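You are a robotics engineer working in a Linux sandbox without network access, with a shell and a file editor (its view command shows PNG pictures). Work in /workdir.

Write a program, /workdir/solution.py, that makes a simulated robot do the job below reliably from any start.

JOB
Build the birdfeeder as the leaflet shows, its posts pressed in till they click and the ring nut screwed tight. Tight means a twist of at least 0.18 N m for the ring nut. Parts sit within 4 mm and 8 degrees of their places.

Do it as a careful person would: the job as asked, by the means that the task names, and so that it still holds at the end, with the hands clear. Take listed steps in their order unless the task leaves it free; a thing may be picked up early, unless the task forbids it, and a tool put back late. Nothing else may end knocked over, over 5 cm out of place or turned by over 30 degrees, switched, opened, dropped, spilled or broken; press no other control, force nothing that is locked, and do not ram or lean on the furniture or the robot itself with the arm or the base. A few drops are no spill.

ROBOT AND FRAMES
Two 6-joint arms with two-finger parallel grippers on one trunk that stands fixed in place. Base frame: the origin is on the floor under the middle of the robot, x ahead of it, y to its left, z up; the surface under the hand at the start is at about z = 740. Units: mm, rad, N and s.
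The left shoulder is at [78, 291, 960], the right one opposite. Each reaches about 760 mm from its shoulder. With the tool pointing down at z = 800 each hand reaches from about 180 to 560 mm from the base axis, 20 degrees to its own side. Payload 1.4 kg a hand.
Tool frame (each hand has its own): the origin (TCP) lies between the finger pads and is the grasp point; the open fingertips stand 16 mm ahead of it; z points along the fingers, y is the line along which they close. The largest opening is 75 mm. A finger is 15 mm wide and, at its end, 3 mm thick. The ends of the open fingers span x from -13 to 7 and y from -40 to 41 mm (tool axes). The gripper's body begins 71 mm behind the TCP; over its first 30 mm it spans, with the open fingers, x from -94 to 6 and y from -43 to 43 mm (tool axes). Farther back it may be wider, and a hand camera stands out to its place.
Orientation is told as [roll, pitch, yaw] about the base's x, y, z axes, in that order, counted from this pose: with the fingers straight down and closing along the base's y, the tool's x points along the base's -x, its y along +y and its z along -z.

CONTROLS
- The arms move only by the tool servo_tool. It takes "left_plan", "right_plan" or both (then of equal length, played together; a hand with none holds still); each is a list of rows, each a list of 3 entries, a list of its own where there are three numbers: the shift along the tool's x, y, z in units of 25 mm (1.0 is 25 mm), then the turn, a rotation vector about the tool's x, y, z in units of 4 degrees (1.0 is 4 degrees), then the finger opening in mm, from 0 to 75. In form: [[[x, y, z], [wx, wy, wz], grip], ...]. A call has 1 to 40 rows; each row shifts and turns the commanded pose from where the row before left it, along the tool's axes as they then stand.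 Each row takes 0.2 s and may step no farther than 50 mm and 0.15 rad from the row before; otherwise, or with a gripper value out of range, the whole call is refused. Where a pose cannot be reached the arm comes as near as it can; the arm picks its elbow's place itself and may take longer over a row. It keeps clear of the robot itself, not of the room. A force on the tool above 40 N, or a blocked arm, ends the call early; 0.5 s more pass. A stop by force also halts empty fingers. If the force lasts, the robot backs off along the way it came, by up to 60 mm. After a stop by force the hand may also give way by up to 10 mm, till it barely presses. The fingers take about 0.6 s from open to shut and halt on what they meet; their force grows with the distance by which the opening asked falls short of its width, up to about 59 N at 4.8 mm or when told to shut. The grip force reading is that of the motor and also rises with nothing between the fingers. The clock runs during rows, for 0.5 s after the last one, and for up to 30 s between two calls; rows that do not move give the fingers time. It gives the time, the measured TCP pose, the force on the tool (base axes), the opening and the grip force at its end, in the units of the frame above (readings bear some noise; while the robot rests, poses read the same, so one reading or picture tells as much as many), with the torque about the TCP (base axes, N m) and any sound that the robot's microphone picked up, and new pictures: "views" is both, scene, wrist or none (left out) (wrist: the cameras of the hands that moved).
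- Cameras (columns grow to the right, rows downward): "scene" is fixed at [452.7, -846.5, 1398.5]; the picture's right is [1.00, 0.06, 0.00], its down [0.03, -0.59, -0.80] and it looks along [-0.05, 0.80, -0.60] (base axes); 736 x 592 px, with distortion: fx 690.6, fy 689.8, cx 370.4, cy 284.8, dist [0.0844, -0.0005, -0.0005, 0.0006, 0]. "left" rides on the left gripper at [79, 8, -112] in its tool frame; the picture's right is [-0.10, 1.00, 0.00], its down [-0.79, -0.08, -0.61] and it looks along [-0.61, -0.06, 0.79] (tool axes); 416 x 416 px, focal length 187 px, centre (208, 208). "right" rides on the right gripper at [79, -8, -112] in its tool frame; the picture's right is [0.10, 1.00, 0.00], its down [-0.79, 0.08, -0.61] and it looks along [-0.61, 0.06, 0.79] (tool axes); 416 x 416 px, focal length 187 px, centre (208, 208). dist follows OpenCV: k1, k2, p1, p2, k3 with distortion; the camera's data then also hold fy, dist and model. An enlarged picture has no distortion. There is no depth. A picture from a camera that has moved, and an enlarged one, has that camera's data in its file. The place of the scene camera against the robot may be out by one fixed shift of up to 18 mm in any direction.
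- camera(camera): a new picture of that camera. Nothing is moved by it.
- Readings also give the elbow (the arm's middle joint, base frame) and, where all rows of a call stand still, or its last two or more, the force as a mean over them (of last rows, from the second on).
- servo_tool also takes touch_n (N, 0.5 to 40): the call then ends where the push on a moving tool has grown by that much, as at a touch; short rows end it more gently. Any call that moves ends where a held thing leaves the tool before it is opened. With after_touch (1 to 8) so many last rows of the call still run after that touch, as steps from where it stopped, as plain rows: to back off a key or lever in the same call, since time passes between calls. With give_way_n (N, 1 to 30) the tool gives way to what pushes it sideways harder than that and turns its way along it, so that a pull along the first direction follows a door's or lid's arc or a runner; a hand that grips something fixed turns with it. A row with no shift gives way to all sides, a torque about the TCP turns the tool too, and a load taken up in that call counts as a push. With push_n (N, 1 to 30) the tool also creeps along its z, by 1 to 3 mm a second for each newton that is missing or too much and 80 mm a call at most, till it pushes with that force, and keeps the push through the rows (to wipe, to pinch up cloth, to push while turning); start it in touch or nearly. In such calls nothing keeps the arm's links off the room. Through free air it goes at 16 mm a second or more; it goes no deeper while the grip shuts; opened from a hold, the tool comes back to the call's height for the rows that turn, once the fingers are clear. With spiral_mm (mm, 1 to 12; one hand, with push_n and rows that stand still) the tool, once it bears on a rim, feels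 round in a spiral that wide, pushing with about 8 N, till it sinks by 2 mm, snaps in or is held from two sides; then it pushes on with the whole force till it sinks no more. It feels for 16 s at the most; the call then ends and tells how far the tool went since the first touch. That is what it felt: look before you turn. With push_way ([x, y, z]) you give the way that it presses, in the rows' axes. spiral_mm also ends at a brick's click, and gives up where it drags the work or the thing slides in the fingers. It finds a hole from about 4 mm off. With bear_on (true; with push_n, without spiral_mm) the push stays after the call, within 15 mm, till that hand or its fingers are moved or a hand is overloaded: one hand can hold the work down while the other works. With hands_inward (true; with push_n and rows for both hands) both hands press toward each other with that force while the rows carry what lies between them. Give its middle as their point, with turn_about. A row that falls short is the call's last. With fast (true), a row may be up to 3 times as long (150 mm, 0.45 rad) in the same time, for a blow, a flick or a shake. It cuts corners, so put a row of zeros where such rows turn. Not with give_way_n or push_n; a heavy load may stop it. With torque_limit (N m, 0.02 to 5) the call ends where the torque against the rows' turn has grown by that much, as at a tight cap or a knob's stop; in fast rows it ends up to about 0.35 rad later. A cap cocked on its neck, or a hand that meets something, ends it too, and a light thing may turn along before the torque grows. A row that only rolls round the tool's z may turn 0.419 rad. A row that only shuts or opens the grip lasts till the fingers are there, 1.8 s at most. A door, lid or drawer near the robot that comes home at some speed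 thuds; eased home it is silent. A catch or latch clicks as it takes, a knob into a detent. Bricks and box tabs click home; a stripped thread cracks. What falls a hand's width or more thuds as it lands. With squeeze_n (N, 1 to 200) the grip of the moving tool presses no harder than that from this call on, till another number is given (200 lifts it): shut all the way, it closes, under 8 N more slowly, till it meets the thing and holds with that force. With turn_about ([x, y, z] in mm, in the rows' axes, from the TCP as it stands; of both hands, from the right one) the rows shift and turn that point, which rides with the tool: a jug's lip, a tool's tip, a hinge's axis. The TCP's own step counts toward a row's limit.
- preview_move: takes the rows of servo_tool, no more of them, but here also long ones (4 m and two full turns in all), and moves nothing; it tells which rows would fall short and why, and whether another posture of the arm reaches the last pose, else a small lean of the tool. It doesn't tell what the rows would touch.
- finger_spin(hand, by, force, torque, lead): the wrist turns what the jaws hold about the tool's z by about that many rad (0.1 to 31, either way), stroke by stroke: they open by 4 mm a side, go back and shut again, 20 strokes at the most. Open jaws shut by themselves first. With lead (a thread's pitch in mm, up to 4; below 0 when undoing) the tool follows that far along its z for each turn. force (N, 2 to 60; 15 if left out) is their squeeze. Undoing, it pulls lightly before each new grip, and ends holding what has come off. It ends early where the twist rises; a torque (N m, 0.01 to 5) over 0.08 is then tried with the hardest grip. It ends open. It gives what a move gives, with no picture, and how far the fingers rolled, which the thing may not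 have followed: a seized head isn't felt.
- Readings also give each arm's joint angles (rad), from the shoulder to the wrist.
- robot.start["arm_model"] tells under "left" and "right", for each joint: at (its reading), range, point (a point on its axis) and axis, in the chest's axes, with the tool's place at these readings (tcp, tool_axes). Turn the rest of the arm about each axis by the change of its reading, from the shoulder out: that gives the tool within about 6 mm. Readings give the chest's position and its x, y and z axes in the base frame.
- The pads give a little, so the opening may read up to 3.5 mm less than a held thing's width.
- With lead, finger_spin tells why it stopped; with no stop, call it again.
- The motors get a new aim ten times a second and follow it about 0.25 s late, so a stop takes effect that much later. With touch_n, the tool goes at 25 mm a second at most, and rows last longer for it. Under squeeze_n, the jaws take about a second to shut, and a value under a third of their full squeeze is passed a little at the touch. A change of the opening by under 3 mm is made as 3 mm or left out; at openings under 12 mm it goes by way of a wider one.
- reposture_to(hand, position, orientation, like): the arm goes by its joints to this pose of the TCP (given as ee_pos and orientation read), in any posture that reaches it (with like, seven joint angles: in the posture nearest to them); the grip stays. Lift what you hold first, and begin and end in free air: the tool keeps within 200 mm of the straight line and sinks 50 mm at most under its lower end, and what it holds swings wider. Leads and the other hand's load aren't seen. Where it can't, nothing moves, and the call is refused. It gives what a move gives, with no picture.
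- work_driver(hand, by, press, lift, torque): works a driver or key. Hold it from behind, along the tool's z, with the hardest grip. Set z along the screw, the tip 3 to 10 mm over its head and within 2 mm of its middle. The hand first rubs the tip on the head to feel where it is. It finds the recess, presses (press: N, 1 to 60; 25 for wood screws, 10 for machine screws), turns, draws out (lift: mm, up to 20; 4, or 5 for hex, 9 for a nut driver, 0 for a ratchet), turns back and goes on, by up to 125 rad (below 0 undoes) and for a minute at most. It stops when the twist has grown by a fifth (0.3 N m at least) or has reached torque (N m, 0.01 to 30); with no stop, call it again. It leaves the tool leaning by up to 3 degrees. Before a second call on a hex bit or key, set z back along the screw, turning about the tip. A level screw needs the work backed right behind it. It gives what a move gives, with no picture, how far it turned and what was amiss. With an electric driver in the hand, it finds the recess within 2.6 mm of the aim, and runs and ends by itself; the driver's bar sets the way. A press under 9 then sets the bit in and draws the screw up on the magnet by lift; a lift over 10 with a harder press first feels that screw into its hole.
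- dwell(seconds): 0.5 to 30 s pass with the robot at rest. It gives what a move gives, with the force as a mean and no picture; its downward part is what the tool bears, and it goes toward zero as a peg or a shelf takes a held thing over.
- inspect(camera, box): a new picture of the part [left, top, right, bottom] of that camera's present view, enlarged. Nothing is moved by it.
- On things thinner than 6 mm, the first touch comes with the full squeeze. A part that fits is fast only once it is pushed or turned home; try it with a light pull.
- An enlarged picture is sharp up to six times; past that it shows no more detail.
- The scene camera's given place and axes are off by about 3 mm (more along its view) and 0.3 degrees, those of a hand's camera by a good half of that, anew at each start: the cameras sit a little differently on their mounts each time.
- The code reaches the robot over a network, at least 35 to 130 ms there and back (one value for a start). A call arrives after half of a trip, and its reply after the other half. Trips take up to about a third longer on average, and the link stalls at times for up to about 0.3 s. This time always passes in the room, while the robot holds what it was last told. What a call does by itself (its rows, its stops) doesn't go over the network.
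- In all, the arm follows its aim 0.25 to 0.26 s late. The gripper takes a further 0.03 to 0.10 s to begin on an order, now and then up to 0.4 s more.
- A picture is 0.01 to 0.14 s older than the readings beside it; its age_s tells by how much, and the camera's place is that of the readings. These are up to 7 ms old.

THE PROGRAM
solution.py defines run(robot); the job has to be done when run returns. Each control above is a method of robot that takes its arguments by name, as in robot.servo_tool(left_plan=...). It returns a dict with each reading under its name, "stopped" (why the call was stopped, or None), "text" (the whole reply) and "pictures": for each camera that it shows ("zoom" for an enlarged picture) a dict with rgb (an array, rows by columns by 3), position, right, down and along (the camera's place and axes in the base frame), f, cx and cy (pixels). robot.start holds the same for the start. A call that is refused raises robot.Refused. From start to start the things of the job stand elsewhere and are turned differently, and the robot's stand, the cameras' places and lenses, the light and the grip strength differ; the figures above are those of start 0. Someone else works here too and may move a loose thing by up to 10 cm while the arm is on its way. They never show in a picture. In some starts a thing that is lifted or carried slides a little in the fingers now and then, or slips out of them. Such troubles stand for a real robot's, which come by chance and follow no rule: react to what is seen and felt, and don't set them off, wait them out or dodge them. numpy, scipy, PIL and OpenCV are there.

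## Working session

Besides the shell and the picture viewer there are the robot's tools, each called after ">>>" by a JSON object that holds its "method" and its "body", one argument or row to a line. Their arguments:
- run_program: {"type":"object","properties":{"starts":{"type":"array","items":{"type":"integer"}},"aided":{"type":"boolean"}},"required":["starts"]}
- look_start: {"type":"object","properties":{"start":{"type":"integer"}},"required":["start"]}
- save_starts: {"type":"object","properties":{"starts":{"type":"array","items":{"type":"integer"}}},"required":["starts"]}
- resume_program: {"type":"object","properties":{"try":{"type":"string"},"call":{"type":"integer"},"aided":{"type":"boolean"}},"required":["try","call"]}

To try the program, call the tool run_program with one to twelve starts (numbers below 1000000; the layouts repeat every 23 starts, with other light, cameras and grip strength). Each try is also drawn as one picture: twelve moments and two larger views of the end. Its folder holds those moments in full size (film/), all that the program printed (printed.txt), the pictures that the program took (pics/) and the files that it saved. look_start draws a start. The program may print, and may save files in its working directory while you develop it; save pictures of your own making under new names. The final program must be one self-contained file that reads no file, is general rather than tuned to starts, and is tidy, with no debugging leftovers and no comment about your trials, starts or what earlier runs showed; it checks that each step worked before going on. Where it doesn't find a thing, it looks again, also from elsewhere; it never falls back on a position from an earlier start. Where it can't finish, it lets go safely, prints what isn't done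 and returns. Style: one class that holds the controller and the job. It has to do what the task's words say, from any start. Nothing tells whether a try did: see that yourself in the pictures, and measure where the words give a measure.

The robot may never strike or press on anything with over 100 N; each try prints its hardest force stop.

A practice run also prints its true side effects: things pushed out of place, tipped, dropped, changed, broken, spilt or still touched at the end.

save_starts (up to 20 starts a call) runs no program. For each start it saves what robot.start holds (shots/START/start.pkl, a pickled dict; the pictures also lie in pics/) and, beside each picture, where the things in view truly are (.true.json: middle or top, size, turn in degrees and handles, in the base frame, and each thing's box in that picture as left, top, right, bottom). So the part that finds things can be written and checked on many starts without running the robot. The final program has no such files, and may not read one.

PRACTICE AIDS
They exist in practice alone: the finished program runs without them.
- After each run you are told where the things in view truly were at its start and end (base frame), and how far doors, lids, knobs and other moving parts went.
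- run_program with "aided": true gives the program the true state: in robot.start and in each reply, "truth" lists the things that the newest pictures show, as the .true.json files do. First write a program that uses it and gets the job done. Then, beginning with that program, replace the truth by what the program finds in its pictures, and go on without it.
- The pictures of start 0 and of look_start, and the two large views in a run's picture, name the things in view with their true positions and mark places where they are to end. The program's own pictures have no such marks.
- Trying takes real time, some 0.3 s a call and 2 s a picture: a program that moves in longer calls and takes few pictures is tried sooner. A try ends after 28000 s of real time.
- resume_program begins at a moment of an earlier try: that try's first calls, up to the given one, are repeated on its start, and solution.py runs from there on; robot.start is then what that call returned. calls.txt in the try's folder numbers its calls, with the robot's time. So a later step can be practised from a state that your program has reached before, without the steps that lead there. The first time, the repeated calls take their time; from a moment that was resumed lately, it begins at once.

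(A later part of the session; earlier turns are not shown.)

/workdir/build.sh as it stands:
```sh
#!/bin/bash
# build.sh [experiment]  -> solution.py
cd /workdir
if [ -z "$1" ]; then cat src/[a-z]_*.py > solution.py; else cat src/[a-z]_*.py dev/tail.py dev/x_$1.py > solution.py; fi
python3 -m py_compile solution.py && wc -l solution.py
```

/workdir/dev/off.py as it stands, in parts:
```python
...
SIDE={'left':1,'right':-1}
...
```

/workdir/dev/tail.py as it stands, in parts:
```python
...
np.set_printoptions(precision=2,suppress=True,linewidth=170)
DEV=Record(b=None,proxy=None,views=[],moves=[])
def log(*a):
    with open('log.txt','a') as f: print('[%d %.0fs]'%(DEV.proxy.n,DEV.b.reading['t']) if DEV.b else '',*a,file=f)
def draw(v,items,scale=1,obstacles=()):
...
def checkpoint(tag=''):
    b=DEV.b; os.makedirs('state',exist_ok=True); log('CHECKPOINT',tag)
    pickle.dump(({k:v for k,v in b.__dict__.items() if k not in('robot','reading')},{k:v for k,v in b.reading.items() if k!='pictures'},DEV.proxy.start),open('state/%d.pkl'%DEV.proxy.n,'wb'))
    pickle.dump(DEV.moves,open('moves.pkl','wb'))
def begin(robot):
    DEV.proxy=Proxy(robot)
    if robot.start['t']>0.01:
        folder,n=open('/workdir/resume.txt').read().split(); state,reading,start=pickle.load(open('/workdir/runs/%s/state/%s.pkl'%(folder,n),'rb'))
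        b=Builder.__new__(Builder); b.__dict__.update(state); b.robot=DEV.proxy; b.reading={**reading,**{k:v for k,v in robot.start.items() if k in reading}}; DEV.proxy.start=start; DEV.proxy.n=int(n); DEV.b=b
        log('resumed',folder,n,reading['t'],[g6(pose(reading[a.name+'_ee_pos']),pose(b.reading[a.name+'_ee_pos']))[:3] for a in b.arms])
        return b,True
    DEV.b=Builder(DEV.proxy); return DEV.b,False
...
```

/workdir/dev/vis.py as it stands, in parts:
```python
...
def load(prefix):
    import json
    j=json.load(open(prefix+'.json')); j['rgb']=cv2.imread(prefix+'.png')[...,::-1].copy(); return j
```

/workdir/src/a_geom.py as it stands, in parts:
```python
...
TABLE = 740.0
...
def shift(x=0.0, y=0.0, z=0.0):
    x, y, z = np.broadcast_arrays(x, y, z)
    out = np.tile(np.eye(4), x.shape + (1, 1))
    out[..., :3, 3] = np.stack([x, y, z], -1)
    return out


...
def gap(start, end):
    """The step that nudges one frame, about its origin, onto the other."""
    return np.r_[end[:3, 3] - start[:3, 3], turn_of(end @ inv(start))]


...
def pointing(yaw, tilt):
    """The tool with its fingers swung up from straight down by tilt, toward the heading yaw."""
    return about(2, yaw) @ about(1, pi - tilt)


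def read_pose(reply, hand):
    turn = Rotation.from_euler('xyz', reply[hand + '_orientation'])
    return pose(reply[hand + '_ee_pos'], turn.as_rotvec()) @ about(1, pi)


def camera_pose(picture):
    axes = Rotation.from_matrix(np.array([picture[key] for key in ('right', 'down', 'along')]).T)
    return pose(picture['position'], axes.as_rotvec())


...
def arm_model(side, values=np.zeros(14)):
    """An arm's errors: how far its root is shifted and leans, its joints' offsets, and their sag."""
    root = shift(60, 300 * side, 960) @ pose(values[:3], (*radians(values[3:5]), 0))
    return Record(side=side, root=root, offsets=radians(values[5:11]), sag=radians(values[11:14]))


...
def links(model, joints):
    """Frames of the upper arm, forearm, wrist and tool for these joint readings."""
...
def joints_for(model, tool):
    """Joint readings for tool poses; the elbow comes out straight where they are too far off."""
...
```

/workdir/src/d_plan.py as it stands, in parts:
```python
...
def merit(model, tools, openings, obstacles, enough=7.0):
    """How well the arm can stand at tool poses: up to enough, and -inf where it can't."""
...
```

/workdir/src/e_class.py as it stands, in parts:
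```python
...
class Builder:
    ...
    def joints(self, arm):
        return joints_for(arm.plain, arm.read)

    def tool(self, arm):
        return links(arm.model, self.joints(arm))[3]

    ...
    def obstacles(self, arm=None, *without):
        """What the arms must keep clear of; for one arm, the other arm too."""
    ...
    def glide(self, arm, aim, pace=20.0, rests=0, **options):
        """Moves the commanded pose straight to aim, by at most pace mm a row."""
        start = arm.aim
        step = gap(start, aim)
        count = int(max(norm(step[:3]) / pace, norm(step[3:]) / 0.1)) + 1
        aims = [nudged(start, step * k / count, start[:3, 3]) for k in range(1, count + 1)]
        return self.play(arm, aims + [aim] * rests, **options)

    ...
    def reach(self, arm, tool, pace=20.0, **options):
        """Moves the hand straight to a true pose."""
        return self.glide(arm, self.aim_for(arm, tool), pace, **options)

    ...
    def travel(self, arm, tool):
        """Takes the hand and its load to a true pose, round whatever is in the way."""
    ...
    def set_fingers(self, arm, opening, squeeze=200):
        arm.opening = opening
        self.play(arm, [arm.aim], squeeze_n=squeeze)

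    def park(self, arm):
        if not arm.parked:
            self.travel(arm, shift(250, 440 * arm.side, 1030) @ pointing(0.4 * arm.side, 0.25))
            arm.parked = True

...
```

View /tmp/m.png

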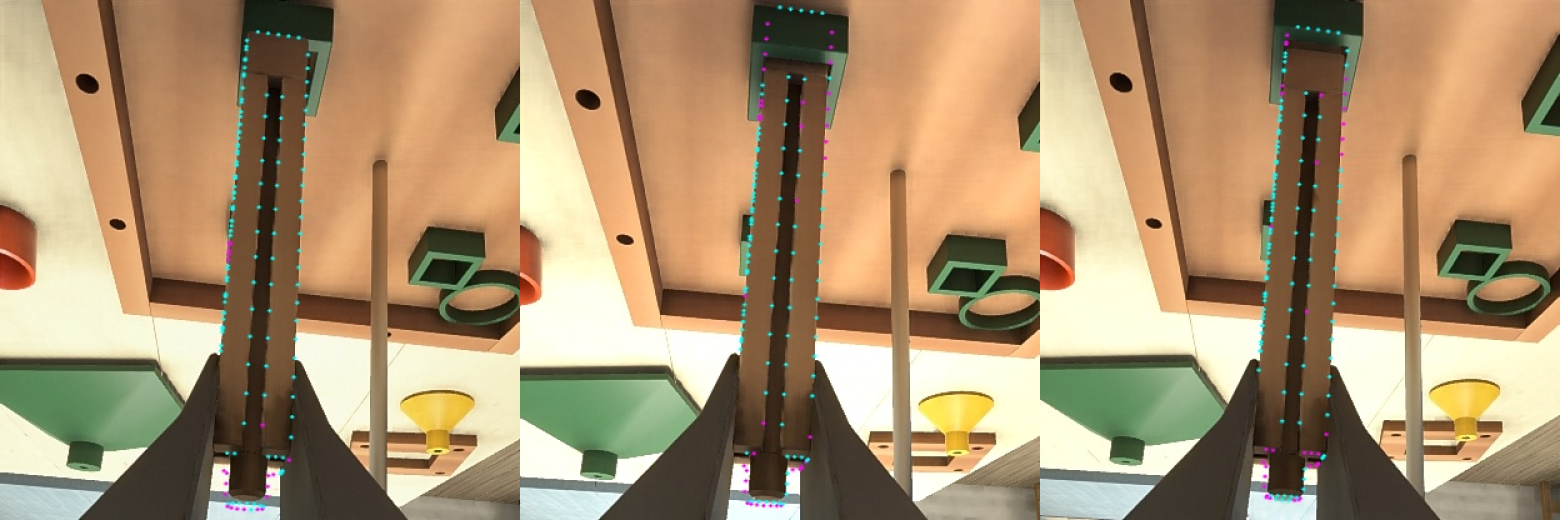

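```bash
cd /workdir; cat > /tmp/stiff.py <<'EOF'
exec(open('/workdir/dev/off.py').read())
def jac(model,q):
    T=links(model,q)[3]; return np.array([gap(T,links(model,q+1e-5*e)[3])/1e-5 for e in np.eye(6)]).T
for run in ('015_start0','015_start1','013_start0','013_start1'):
  try: M=pickle.load(open(f'runs/{run}/moves.pkl','rb'))
  except Exception as e: print(run,e); continue
  for i,h in enumerate(('left','right')):
    m0=arm_model(SIDE[h]); D=[];Tq=[]
    for m in M:
        if h+'_plan' not in m['k']: continue
        r=m['r']; q=joints_for(m0,read_pose(r,h)); qa=joints_for(m0,m['aims'][i]); J=jac(m0,q)
        w=np.r_[r[h+'_contact_force'],np.array(r[h+'_torque'])*1000]; D.append(q-qa); Tq.append(J.T@w/1000)
    D=np.array(D);Tq=np.array(Tq)
    if len(D)<8: continue
    print(run,h,len(D))
    for j in range(6):
        k,c=np.polyfit(D[:,j],Tq[:,j],1); print('   j',j,'k %.1f c %.2f'%(k,c),'sd dq %.1f mrad mean %.1f'%(D[:,j].std()*1e3,D[:,j].mean()*1e3),'sd tq %.2f max %.2f'%(Tq[:,j].std(),np.abs(Tq[:,j]).max()),'corr %.2f'%np.corrcoef(D[:,j],Tq[:,j])[0,1])
d=pickle.load(open('runs/017_start0/v/0177_measure_load_post.pkl','rb')); print(cv2.imdecode(d['png'],1).shape,d['f'])
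EOF
python3 /tmp/stiff.py; tail -5 runs/017_start0/calls.txt | cut -c1-300; ls runs/017_start0
```

```text
015_start0 left 27
   j 0 k 2.5 c -0.14 sd dq 3.5 mrad mean -1.3 sd tq 0.32 max 0.96 corr 0.03
   j 1 k -33.2 c 0.02 sd dq 3.5 mrad mean -2.8 sd tq 0.41 max 0.94 corr -0.28
   j 2 k 55.8 c -0.03 sd dq 4.5 mrad mean 2.4 sd tq 1.08 max 1.89 corr 0.23
   j 3 k 27.4 c 0.03 sd dq 6.6 mrad mean 1.6 sd tq 0.75 max 1.56 corr 0.24
   j 4 k 4.5 c 0.05 sd dq 4.6 mrad mean 0.7 sd tq 0.14 max 0.34 corr 0.15
   j 5 k 1.3 c -0.03 sd dq 7.3 mrad mean 1.0 sd tq 0.09 max 0.24 corr 0.12
015_start0 right 46
   j 0 k 2.3 c -0.02 sd dq 2.3 mrad mean -0.2 sd tq 0.48 max 1.20 corr 0.01
   j 1 k 9.1 c 0.30 sd dq 5.0 mrad mean -2.0 sd tq 0.63 max 1.57 corr 0.07
   j 2 k -8.8 c 0.35 sd dq 7.2 mrad mean 4.2 sd tq 1.15 max 2.72 corr -0.05
   j 3 k 22.7 c 0.23 sd dq 7.2 mrad mean -2.6 sd tq 0.93 max 2.47 corr 0.18
   j 4 k -1.7 c 0.02 sd dq 4.7 mrad mean 2.0 sd tq 0.15 max 0.44 corr -0.05
   j 5 k 3.8 c 0.00 sd dq 4.6 mrad mean 0.1 sd tq 0.15 max 0.36 corr 0.12
015_start1 left 45
   j 0 k 0.3 c 0.01 sd dq 254.1 mrad mean -300.7 sd tq 0.29 max 1.11 corr 0.25
   j 1 k -0.5 c 0.13 sd dq 156.3 mrad mean -113.5 sd tq 0.39 max 1.04 corr -0.19
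   j 2 k 0.2 c 0.37 sd dq 141.3 mrad mean 38.3 sd tq 0.97 max 1.87 corr 0.03
   j 3 k 0.1 c 0.29 sd dq 165.0 mrad mean -79.4 sd tq 0.70 max 1.57 corr 0.02
   j 4 k 0.1 c -0.01 sd dq 164.0 mrad mean 206.2 sd tq 0.12 max 0.32 corr 0.14
   j 5 k -0.0 c 0.01 sd dq 266.0 mrad mean 311.4 sd tq 0.09 max 0.27 corr -0.10
015_start1 right 42
   j 0 k 44.9 c -0.03 sd dq 2.0 mrad mean 1.5 sd tq 0.42 max 1.23 corr 0.21
   j 1 k -3.9 c 0.18 sd dq 4.5 mrad mean 0.6 sd tq 0.52 max 1.24 corr -0.03
   j 2 k 25.2 c 0.23 sd dq 6.8 mrad mean 2.8 sd tq 0.81 max 2.04 corr 0.21
   j 3 k -11.8 c 0.19 sd dq 6.0 mrad mean -3.1 sd tq 0.62 max 1.80 corr -0.12
   j 4 k -6.5 c -0.03 sd dq 4.4 mrad mean -0.0 sd tq 0.16 max 0.56 corr -0.18
   j 5 k 9.8 c -0.01 sd dq 4.5 mrad mean 1.6 sd tq 0.10 max 0.37 corr 0.43
013_start0 left 17
   j 0 k -18.5 c -0.07 sd dq 4.0 mrad mean -1.4 sd tq 0.23 max 0.56 corr -0.33
   j 1 k -15.4 c 0.11 sd dq 3.7 mrad mean -2.2 sd tq 0.38 max 0.94 corr -0.15
   j 2 k 11.6 c 0.21 sd dq 4.0 mrad mean 2.7 sd tq 0.97 max 1.84 corr 0.05
   j 3 k 1.5 c 0.20 sd dq 5.9 mrad mean -0.5 sd tq 0.69 max 1.39 corr 0.01
   j 4 k 1.9 c 0.01 sd dq 5.0 mrad mean 1.1 sd tq 0.10 max 0.21 corr 0.09
   j 5 k 10.0 c 0.01 sd dq 5.8 mrad mean -0.2 sd tq 0.12 max 0.26 corr 0.49
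013_start0 right 21
   j 0 k 0.1 c -0.01 sd dq 1.8 mrad mean -0.3 sd tq 0.33 max 1.03 corr 0.00
   j 1 k 21.6 c 0.18 sd dq 4.4 mrad mean 1.9 sd tq 0.50 max 1.10 corr 0.19
   j 2 k -15.6 c 0.18 sd dq 7.4 mrad mean -1.9 sd tq 1.05 max 2.14 corr -0.11
   j 3 k 21.4 c 0.10 sd dq 7.2 mrad mean 0.5 sd tq 0.77 max 2.12 corr 0.20
   j 4 k 5.7 c -0.00 sd dq 6.0 mrad mean -0.7 sd tq 0.12 max 0.22 corr 0.29
   j 5 k 7.0 c 0.02 sd dq 4.3 mrad mean -1.6 sd tq 0.11 max 0.40 corr 0.27
013_start1 left 16
   j 0 k 31.1 c 0.02 sd dq 2.1 mrad mean -0.1 sd tq 0.33 max 0.96 corr 0.20
   j 1 k -55.6 c -0.00 sd dq 3.4 mrad mean 0.3 sd tq 0.49 max 0.96 corr -0.38
   j 2 k 172.0 c -0.06 sd dq 3.6 mrad mean -0.8 sd tq 1.11 max 1.78 corr 0.56
   j 3 k -65.6 c 0.10 sd dq 5.8 mrad mean 2.6 sd tq 0.84 max 1.61 corr -0.45
   j 4 k -3.3 c -0.07 sd dq 6.3 mrad mean 0.1 sd tq 0.09 max 0.24 corr -0.23
   j 5 k 13.1 c 0.00 sd dq 6.6 mrad mean 2.3 sd tq 0.12 max 0.28 corr 0.74
013_start1 right 18
   j 0 k -35.3 c -0.09 sd dq 2.1 mrad mean 1.2 sd tq 0.43 max 1.43 corr -0.17
   j 1 k 38.7 c 0.24 sd dq 3.1 mrad mean -0.7 sd tq 0.63 max 1.43 corr 0.19
   j 2 k -37.0 c 0.32 sd dq 5.7 mrad mean 0.7 sd tq 1.17 max 2.53 corr -0.18
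   j 3 k 42.4 c 0.24 sd dq 5.9 mrad mean -0.2 sd tq 0.87 max 2.19 corr 0.29
   j 4 k 4.3 c 0.02 sd dq 5.3 mrad mean 0.3 sd tq 0.13 max 0.36 corr 0.18
   j 5 k 7.5 c -0.02 sd dq 4.5 mrad mean 1.5 sd tq 0.12 max 0.30 corr 0.29
(416, 416, 3) 440.5
187 298.1 s servo_tool
188 300.7 s servo_tool
189 303.3 s servo_tool
190 303.5 s inspect
191 303.7 s inspect
calls.txt
film
film.png
log.txt
pics
printed.txt
solution.py
v
```

```bash
cd /workdir; python3 - <<'EOF'
import re
s=open('dev/tail.py').read()
s=s.replace("print('[%d %.0fs]'%(DEV.proxy.n,DEV.b.reading['t'])","print('[%d %.0fs %.0fw]'%(DEV.proxy.n,DEV.b.reading['t'],time.time()-T0)")
s=s.replace("DEV=Record(","T0=time.time()\nDEV=Record(")
open('dev/tail.py','w').write(s)
EOF
cat > dev/x_stiff.py <<'EOF'
def run(robot):
    b,resumed=begin(robot)
    for a in b.arms:
        if not hasattr(a,'read'): a.read=read_pose(b.reading,a.name); a.told_mount=inv(read_pose(b.robot.start,a.name))@camera_pose(b.robot.start['pictures'][a.name])
    try:
        arm=b.arms[0]; b.park(b.arms[1]); b.set_fingers(arm,0)
        for xy,yaw,tilt in (((430,330),0.1,0.0),((470,290),0.6,0.6),((450,300),-0.9,0.7),((660,290),0,1.0)):
            T=shift(*xy,TABLE+40)@pointing(yaw,tilt)
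            if not np.isfinite(merit(arm.model,(shift(z=-15)@T)[None],0,b.obstacles(arm))[0]): log('skip',xy); continue
            b.travel(arm,T); b.glide(arm,shift(z=-20)@arm.aim,5,3)
            for k in range(8):
                b.glide(arm,shift(z=-4)@arm.aim,2,3); log('dn',b.tool(arm)[:3,3],b.reading['left_mean force'],(b.joints(arm)-joints_for(arm.plain,arm.aim))*1e3)
            for d in ((6,0,0),(-12,0,0),(6,6,0),(0,-12,0),(0,6,6),(0,0,6),(0,0,6)):
                b.glide(arm,shift(*d)@arm.aim,2,3); log('lat',b.tool(arm)[:3,3],b.reading['left_mean force'],(b.joints(arm)-joints_for(arm.plain,arm.aim))*1e3)
            b.reach(arm,shift(z=30)@T)
        checkpoint('end')
    except Exception: log(traceback.format_exc()); print('EXC')
EOF
./build.sh stiff; echo 015_start0 106 > resume.txt
```

```text
1438 solution.py
```

>>> {"method": "resume_program", "body": {
  "try": "015_start0",
  "call": 106
}}

```text
start 0: the program ran to its end; ended at 226 s after 28 calls; force stops 1, the hardest at 43 N; side effects: none; picture: runs/018_start0/film.png
truly, at the start (base frame, mm): birdfeeder base middle [435.0, 100.0, 851.0], turned -90.0 degrees; seed cone middle [310.0, 356.0, 761.0], turned 91.0 degrees; amber pane middle [468.0, -137.0, 798.0], turned -91.0 degrees; bird perch middle [251.0, -178.0, 761.0], turned -146.0 degrees; amber pane middle [467.0, -261.0, 798.0], turned -91.0 degrees; bird perch middle [589.0, 35.0, 761.0], turned -104.0 degrees; amber pane middle [416.0, -137.0, 798.0], turned -91.0 degrees; bird perch middle [252.0, 0.0, 761.0], turned -43.0 degrees; amber pane middle [415.0, -261.0, 798.0], turned -91.0 degrees; bird perch middle [654.0, -365.0, 761.0], turned -112.0 degrees; jelly cup middle [609.0, 178.0,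 753.0], turned 144.0 degrees; jelly cup middle [259.0, 202.0, 753.0], turned -123.0 degrees; top frame middle [291.0, 491.0, 746.0], turned -169.0 degrees; birdfeeder roof middle [606.0, 424.0, 773.0], turned -77.0 degrees; roof washer middle [252.0, 98.0, 742.0], turned 177.0 degrees; corner post middle [526.0, -95.0, 812.0], turned -91.0 degrees
truly, at the end (base frame, mm): birdfeeder base middle [435.0, 100.0, 851.0], turned -90.0 degrees; seed cone middle [310.0, 356.0, 761.0], turned 91.0 degrees; amber pane middle [468.0, -137.0, 798.0], turned -91.0 degrees; bird perch middle [251.0, -178.0, 761.0], turned -146.0 degrees; amber pane middle [467.0, -261.0, 798.0], turned -91.0 degrees; bird perch middle [589.0, 35.0, 761.0], turned -104.0 degrees; amber pane middle [416.0, -137.0, 798.0], turned -91.0 degrees; bird perch middle [252.0, 0.0, 761.0], turned -43.0 degrees; amber pane middle [415.0, -261.0, 798.0], turned -91.0 degrees; bird perch middle [654.0, -365.0, 761.0], turned -112.0 degrees; jelly cup middle [609.0, 178.0, 753.0], turned 144.0 degrees; jelly cup middle [259.0, 202.0, 753.0], turned -123.0 degrees; top frame middle [291.0, 491.0, 746.0], turned -169.0 degrees; birdfeeder roof middle [606.0, 424.0, 773.0], turned -77.0 degrees; roof washer middle [252.0, 98.0, 742.0], turned 177.0 degrees; corner post middle [526.0, -95.0, 812.0], turned -91.0 degrees
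EXC
```

```bash
cd /workdir; cut -c1-200 runs/018_start0/log.txt | head -70
```

```text
[106 169s 144w] resumed 015_start0 106 168.2 [array([-0.3, -0.2,  0. ]), array([-0.1, -0.2,  0.3])]
[111 180s 154w] dn [428.   330.43 756.73] [-3.23, -0.28, 1.22] [-2.93 -1.88  1.44  7.82 -4.32 -3.7 ]
[112 182s 155w] dn [428.31 330.43 754.45] [1.31, 0.34, 5.64] [-2.85 -6.5   1.65 10.23 -4.25 -3.61]
[113 184s 158w] dn [428.3  330.84 753.79] [-2.72, 0.13, 11.36] [ -3.86 -10.53  -5.77  25.67  -4.33  -4.63]
[114 186s 159w] dn [427.9  330.64 753.06] [-1.12, -0.05, 18.11] [ -3.48 -17.66  -7.26  36.29  -4.43  -4.26]
[115 188s 161w] dn [427.6  330.74 752.54] [0.05, 0.55, 23.25] [ -3.79 -25.86  -7.92  46.14  -4.44  -4.57]
[116 190s 162w] dn [425.08 330.54 751.14] [0.05, 0.07, 28.97] [ -3.17 -28.89 -11.61  65.94  -2.96  -3.99]
[117 191s 164w] dn [423.36 330.44 748.09] [-0.19, 0.16, 29.91] [ -3.39 -28.33 -14.97  78.73  -3.31  -4.25]
[118 193s 166w] dn [422.75 330.44 747.11] [-0.06, 0.42, 36.59] [ -3.58 -33.35 -18.64  92.41  -3.47  -4.45]
[119 195s 168w] lat [423.68 330.23 747.51] [-0.62, 0.5, 34.82] [ -4.27 -31.09 -18.14 110.63  -4.22  -5.23]
[120 198s 171w] lat [422.01 331.07 747.01] [6.92, 0.73, 37.77] [ -4.06 -35.5  -20.47  75.42  -2.81  -2.87]
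[121 200s 173w] lat [422.78 333.16 747.11] [0.02, -1.6, 34.15] [  0.26 -38.63  -9.33  83.27 -12.63   4.4 ]
[122 203s 176w] lat [423.13 328.7  747.05] [-0.31, 2.0, 35.18] [ -4.33 -36.2  -14.29  85.06  20.35  -5.18]
[123 205s 178w] lat [424.36 331.61 749.66] [2.55, -0.01, 29.81] [ -0.71 -29.11 -12.89  71.19  11.24   3.44]
[124 207s 181w] lat [426.38 331.51 752.45] [3.36, 0.03, 22.73] [ -0.84 -25.26  -7.6   50.     9.71   4.36]
[125 209s 183w] lat [428.   331.81 753.79] [2.59, -0.37, 14.52] [ -1.37 -16.98  -3.19  28.24   9.22   2.86]
[129 217s 190w] dn [469.46 290.67 756.48] [-1.52, -0.07, 1.33] [-4.08 -0.81 -7.56 16.95 -7.99 -3.25]
[130 219s 192w] dn [469.25 290.66 755.06] [-4.95, 0.13, 9.29] [-1.84 -8.47 -7.42 24.44 -2.88 -4.6 ]
[131 221s 194w] dn [468.83 291.84 754.42] [-6.91, -2.56, 19.99] [  1.15 -18.41  -5.44  32.13  11.7   -3.35]
[132 223s 196w] dn [468.82 291.52 753.35] [-13.5, -3.69, 29.5] [  4.52 -25.42  -9.86  46.71  17.68  -5.93]
[133 225s 197w] dn [467.23 291.62 750.17] [-11.65, -4.36, 31.56] [  6.57 -30.22  -6.55  52.29  21.57  -8.54]
[134 225s 198w]    reply {'stopped': 'stopped in row 3 (left hand): the force on the tool passed its limit at 43 N (the readings are from after the stop); the commanded pose is now the measured one', 
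[134 226s 198w] Traceback (most recent call last):
  File "solution.py", line 1433, in run
    b.glide(arm,shift(z=-4)@arm.aim,2,3); log('dn',b.tool(arm)[:3,3],b.reading['left_mean force'],(b.joints(arm)-joints_for(arm.plain,arm.aim))*1e3)
                                                                     ~~~~~~~~~^^^^^^^^^^^^^^^^^^^
KeyError: 'left_mean force'
```

```bash
cd /workdir; cat > /tmp/stiff.py <<'EOF'
exec(open('/workdir/dev/off.py').read())
import re
m0=arm_model(1); D=[];Tq=[]
def jac(q):
    f=lambda q: links(m0,q)[3]@shift(0,0,16)
    return np.array([gap(f(q),f(q+1e-5*e))/1e-5 for e in np.eye(6)]).T
for l in open('runs/018_start0/log.txt'):
    if ' dn ' in l or ' lat ' in l:
        g=[np.array(x.replace(',',' ').split(),float) for x in re.findall(r'\[([^\]]*)\]',l)[1:]]
        yaw,tilt=(0.1,0) if g[0][0]<450 else (0.6,0.6)
        q=joints_for(m0,shift(*g[0])@pointing(yaw,tilt)); t=jac(q)[:3].T@g[1]/1000; D.append(g[2]); Tq.append(t); print(t,g[2])
D=np.array(D);Tq=np.array(Tq)
for j in range(6): print(j,np.polyfit(Tq[:,j],D[:,j],1),np.corrcoef(Tq[:,j],D[:,j])[0,1])
EOF
python3 /tmp/stiff.py
```

```text
[ 0.    0.28  1.11  0.88 -0.   -0.  ] [-2.93 -1.88  1.44  7.82 -4.32 -3.7 ]
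[-0.09 -2.27 -1.44 -0.09  0.04 -0.01] [-2.85 -6.5   1.65 10.23 -4.25 -3.61]
[-0.13 -3.37 -0.72  1.19  0.06 -0.02] [ -3.86 -10.53  -5.77  25.67  -4.33  -4.63]
[-0.02 -6.07 -2.42  1.08 -0.   -0.  ] [ -3.48 -17.66  -7.26  36.29  -4.43  -4.26]
[-0.2  -8.13 -3.73  1.    0.08 -0.02] [ -3.79 -25.86  -7.92  46.14  -4.44  -4.57]
[ -0.02 -10.05  -4.57   1.26  -0.01  -0.  ] [ -3.17 -28.89 -11.61  65.94  -2.96  -3.99]
[ -0.06 -10.27  -4.56   1.36   0.01  -0.01] [ -3.39 -28.33 -14.97  78.73  -3.31  -4.25]
[ -0.15 -12.58  -5.63   1.62   0.05  -0.02] [ -3.58 -33.35 -18.64  92.41  -3.47  -4.45]
[ -0.2  -11.88  -5.15   1.68   0.08  -0.02] [ -4.27 -31.09 -18.14 110.63  -4.22  -5.23]
[ -0.05 -14.56  -8.68  -0.12   0.    -0.  ] [ -4.06 -35.5  -20.47  75.42  -2.81  -2.87]
[  0.58 -11.73  -5.22   1.54  -0.3    0.07] [  0.26 -38.63  -9.33  83.27 -12.63   4.4 ]
[ -0.74 -12.08  -5.37   1.59   0.34  -0.09] [ -4.33 -36.2  -14.29  85.06  20.35  -5.18]
[  0.08 -10.88  -5.69   0.66  -0.06   0.01] [ -0.71 -29.11 -12.89  71.19  11.24   3.44]
[ 0.09 -8.65 -4.96  0.14 -0.06  0.01] [ -0.84 -25.26  -7.6   50.     9.71   4.36]
[ 0.22 -5.64 -3.35 -0.01 -0.12  0.03] [ -1.37 -16.98  -3.19  28.24   9.22   2.86]
[ 0.04 -0.2   0.33  0.25  0.04 -0.04] [-4.08 -0.81 -7.56 16.95 -7.99 -3.25]
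[-0.03 -2.59 -0.13  0.41  0.38 -0.13] [-1.84 -8.47 -7.42 24.44 -2.88 -4.6 ]
[ 1.09 -6.44 -2.01 -0.1   0.31 -0.08] [  1.15 -18.41  -5.44  32.13  11.7   -3.35]
[ 1.58 -8.77 -1.51  0.64  0.47 -0.2 ] [  4.52 -25.42  -9.86  46.71  17.68  -5.93]
[ 1.85 -9.91 -2.73  0.01  0.43 -0.13] [  6.57 -30.22  -6.55  52.29  21.57  -8.54]
0 [ 4.53 -2.67] 0.9510973707923381
1 [ 2.64 -1.87] 0.9823530753249969
2 [ 1.89 -3.01] 0.7771904444775468
3 [27.07 31.71] 0.5954323312210339
4 [31.47 -0.78] 0.6188511876956773
5 [37.57 -1.64] 0.6580137495693857
```

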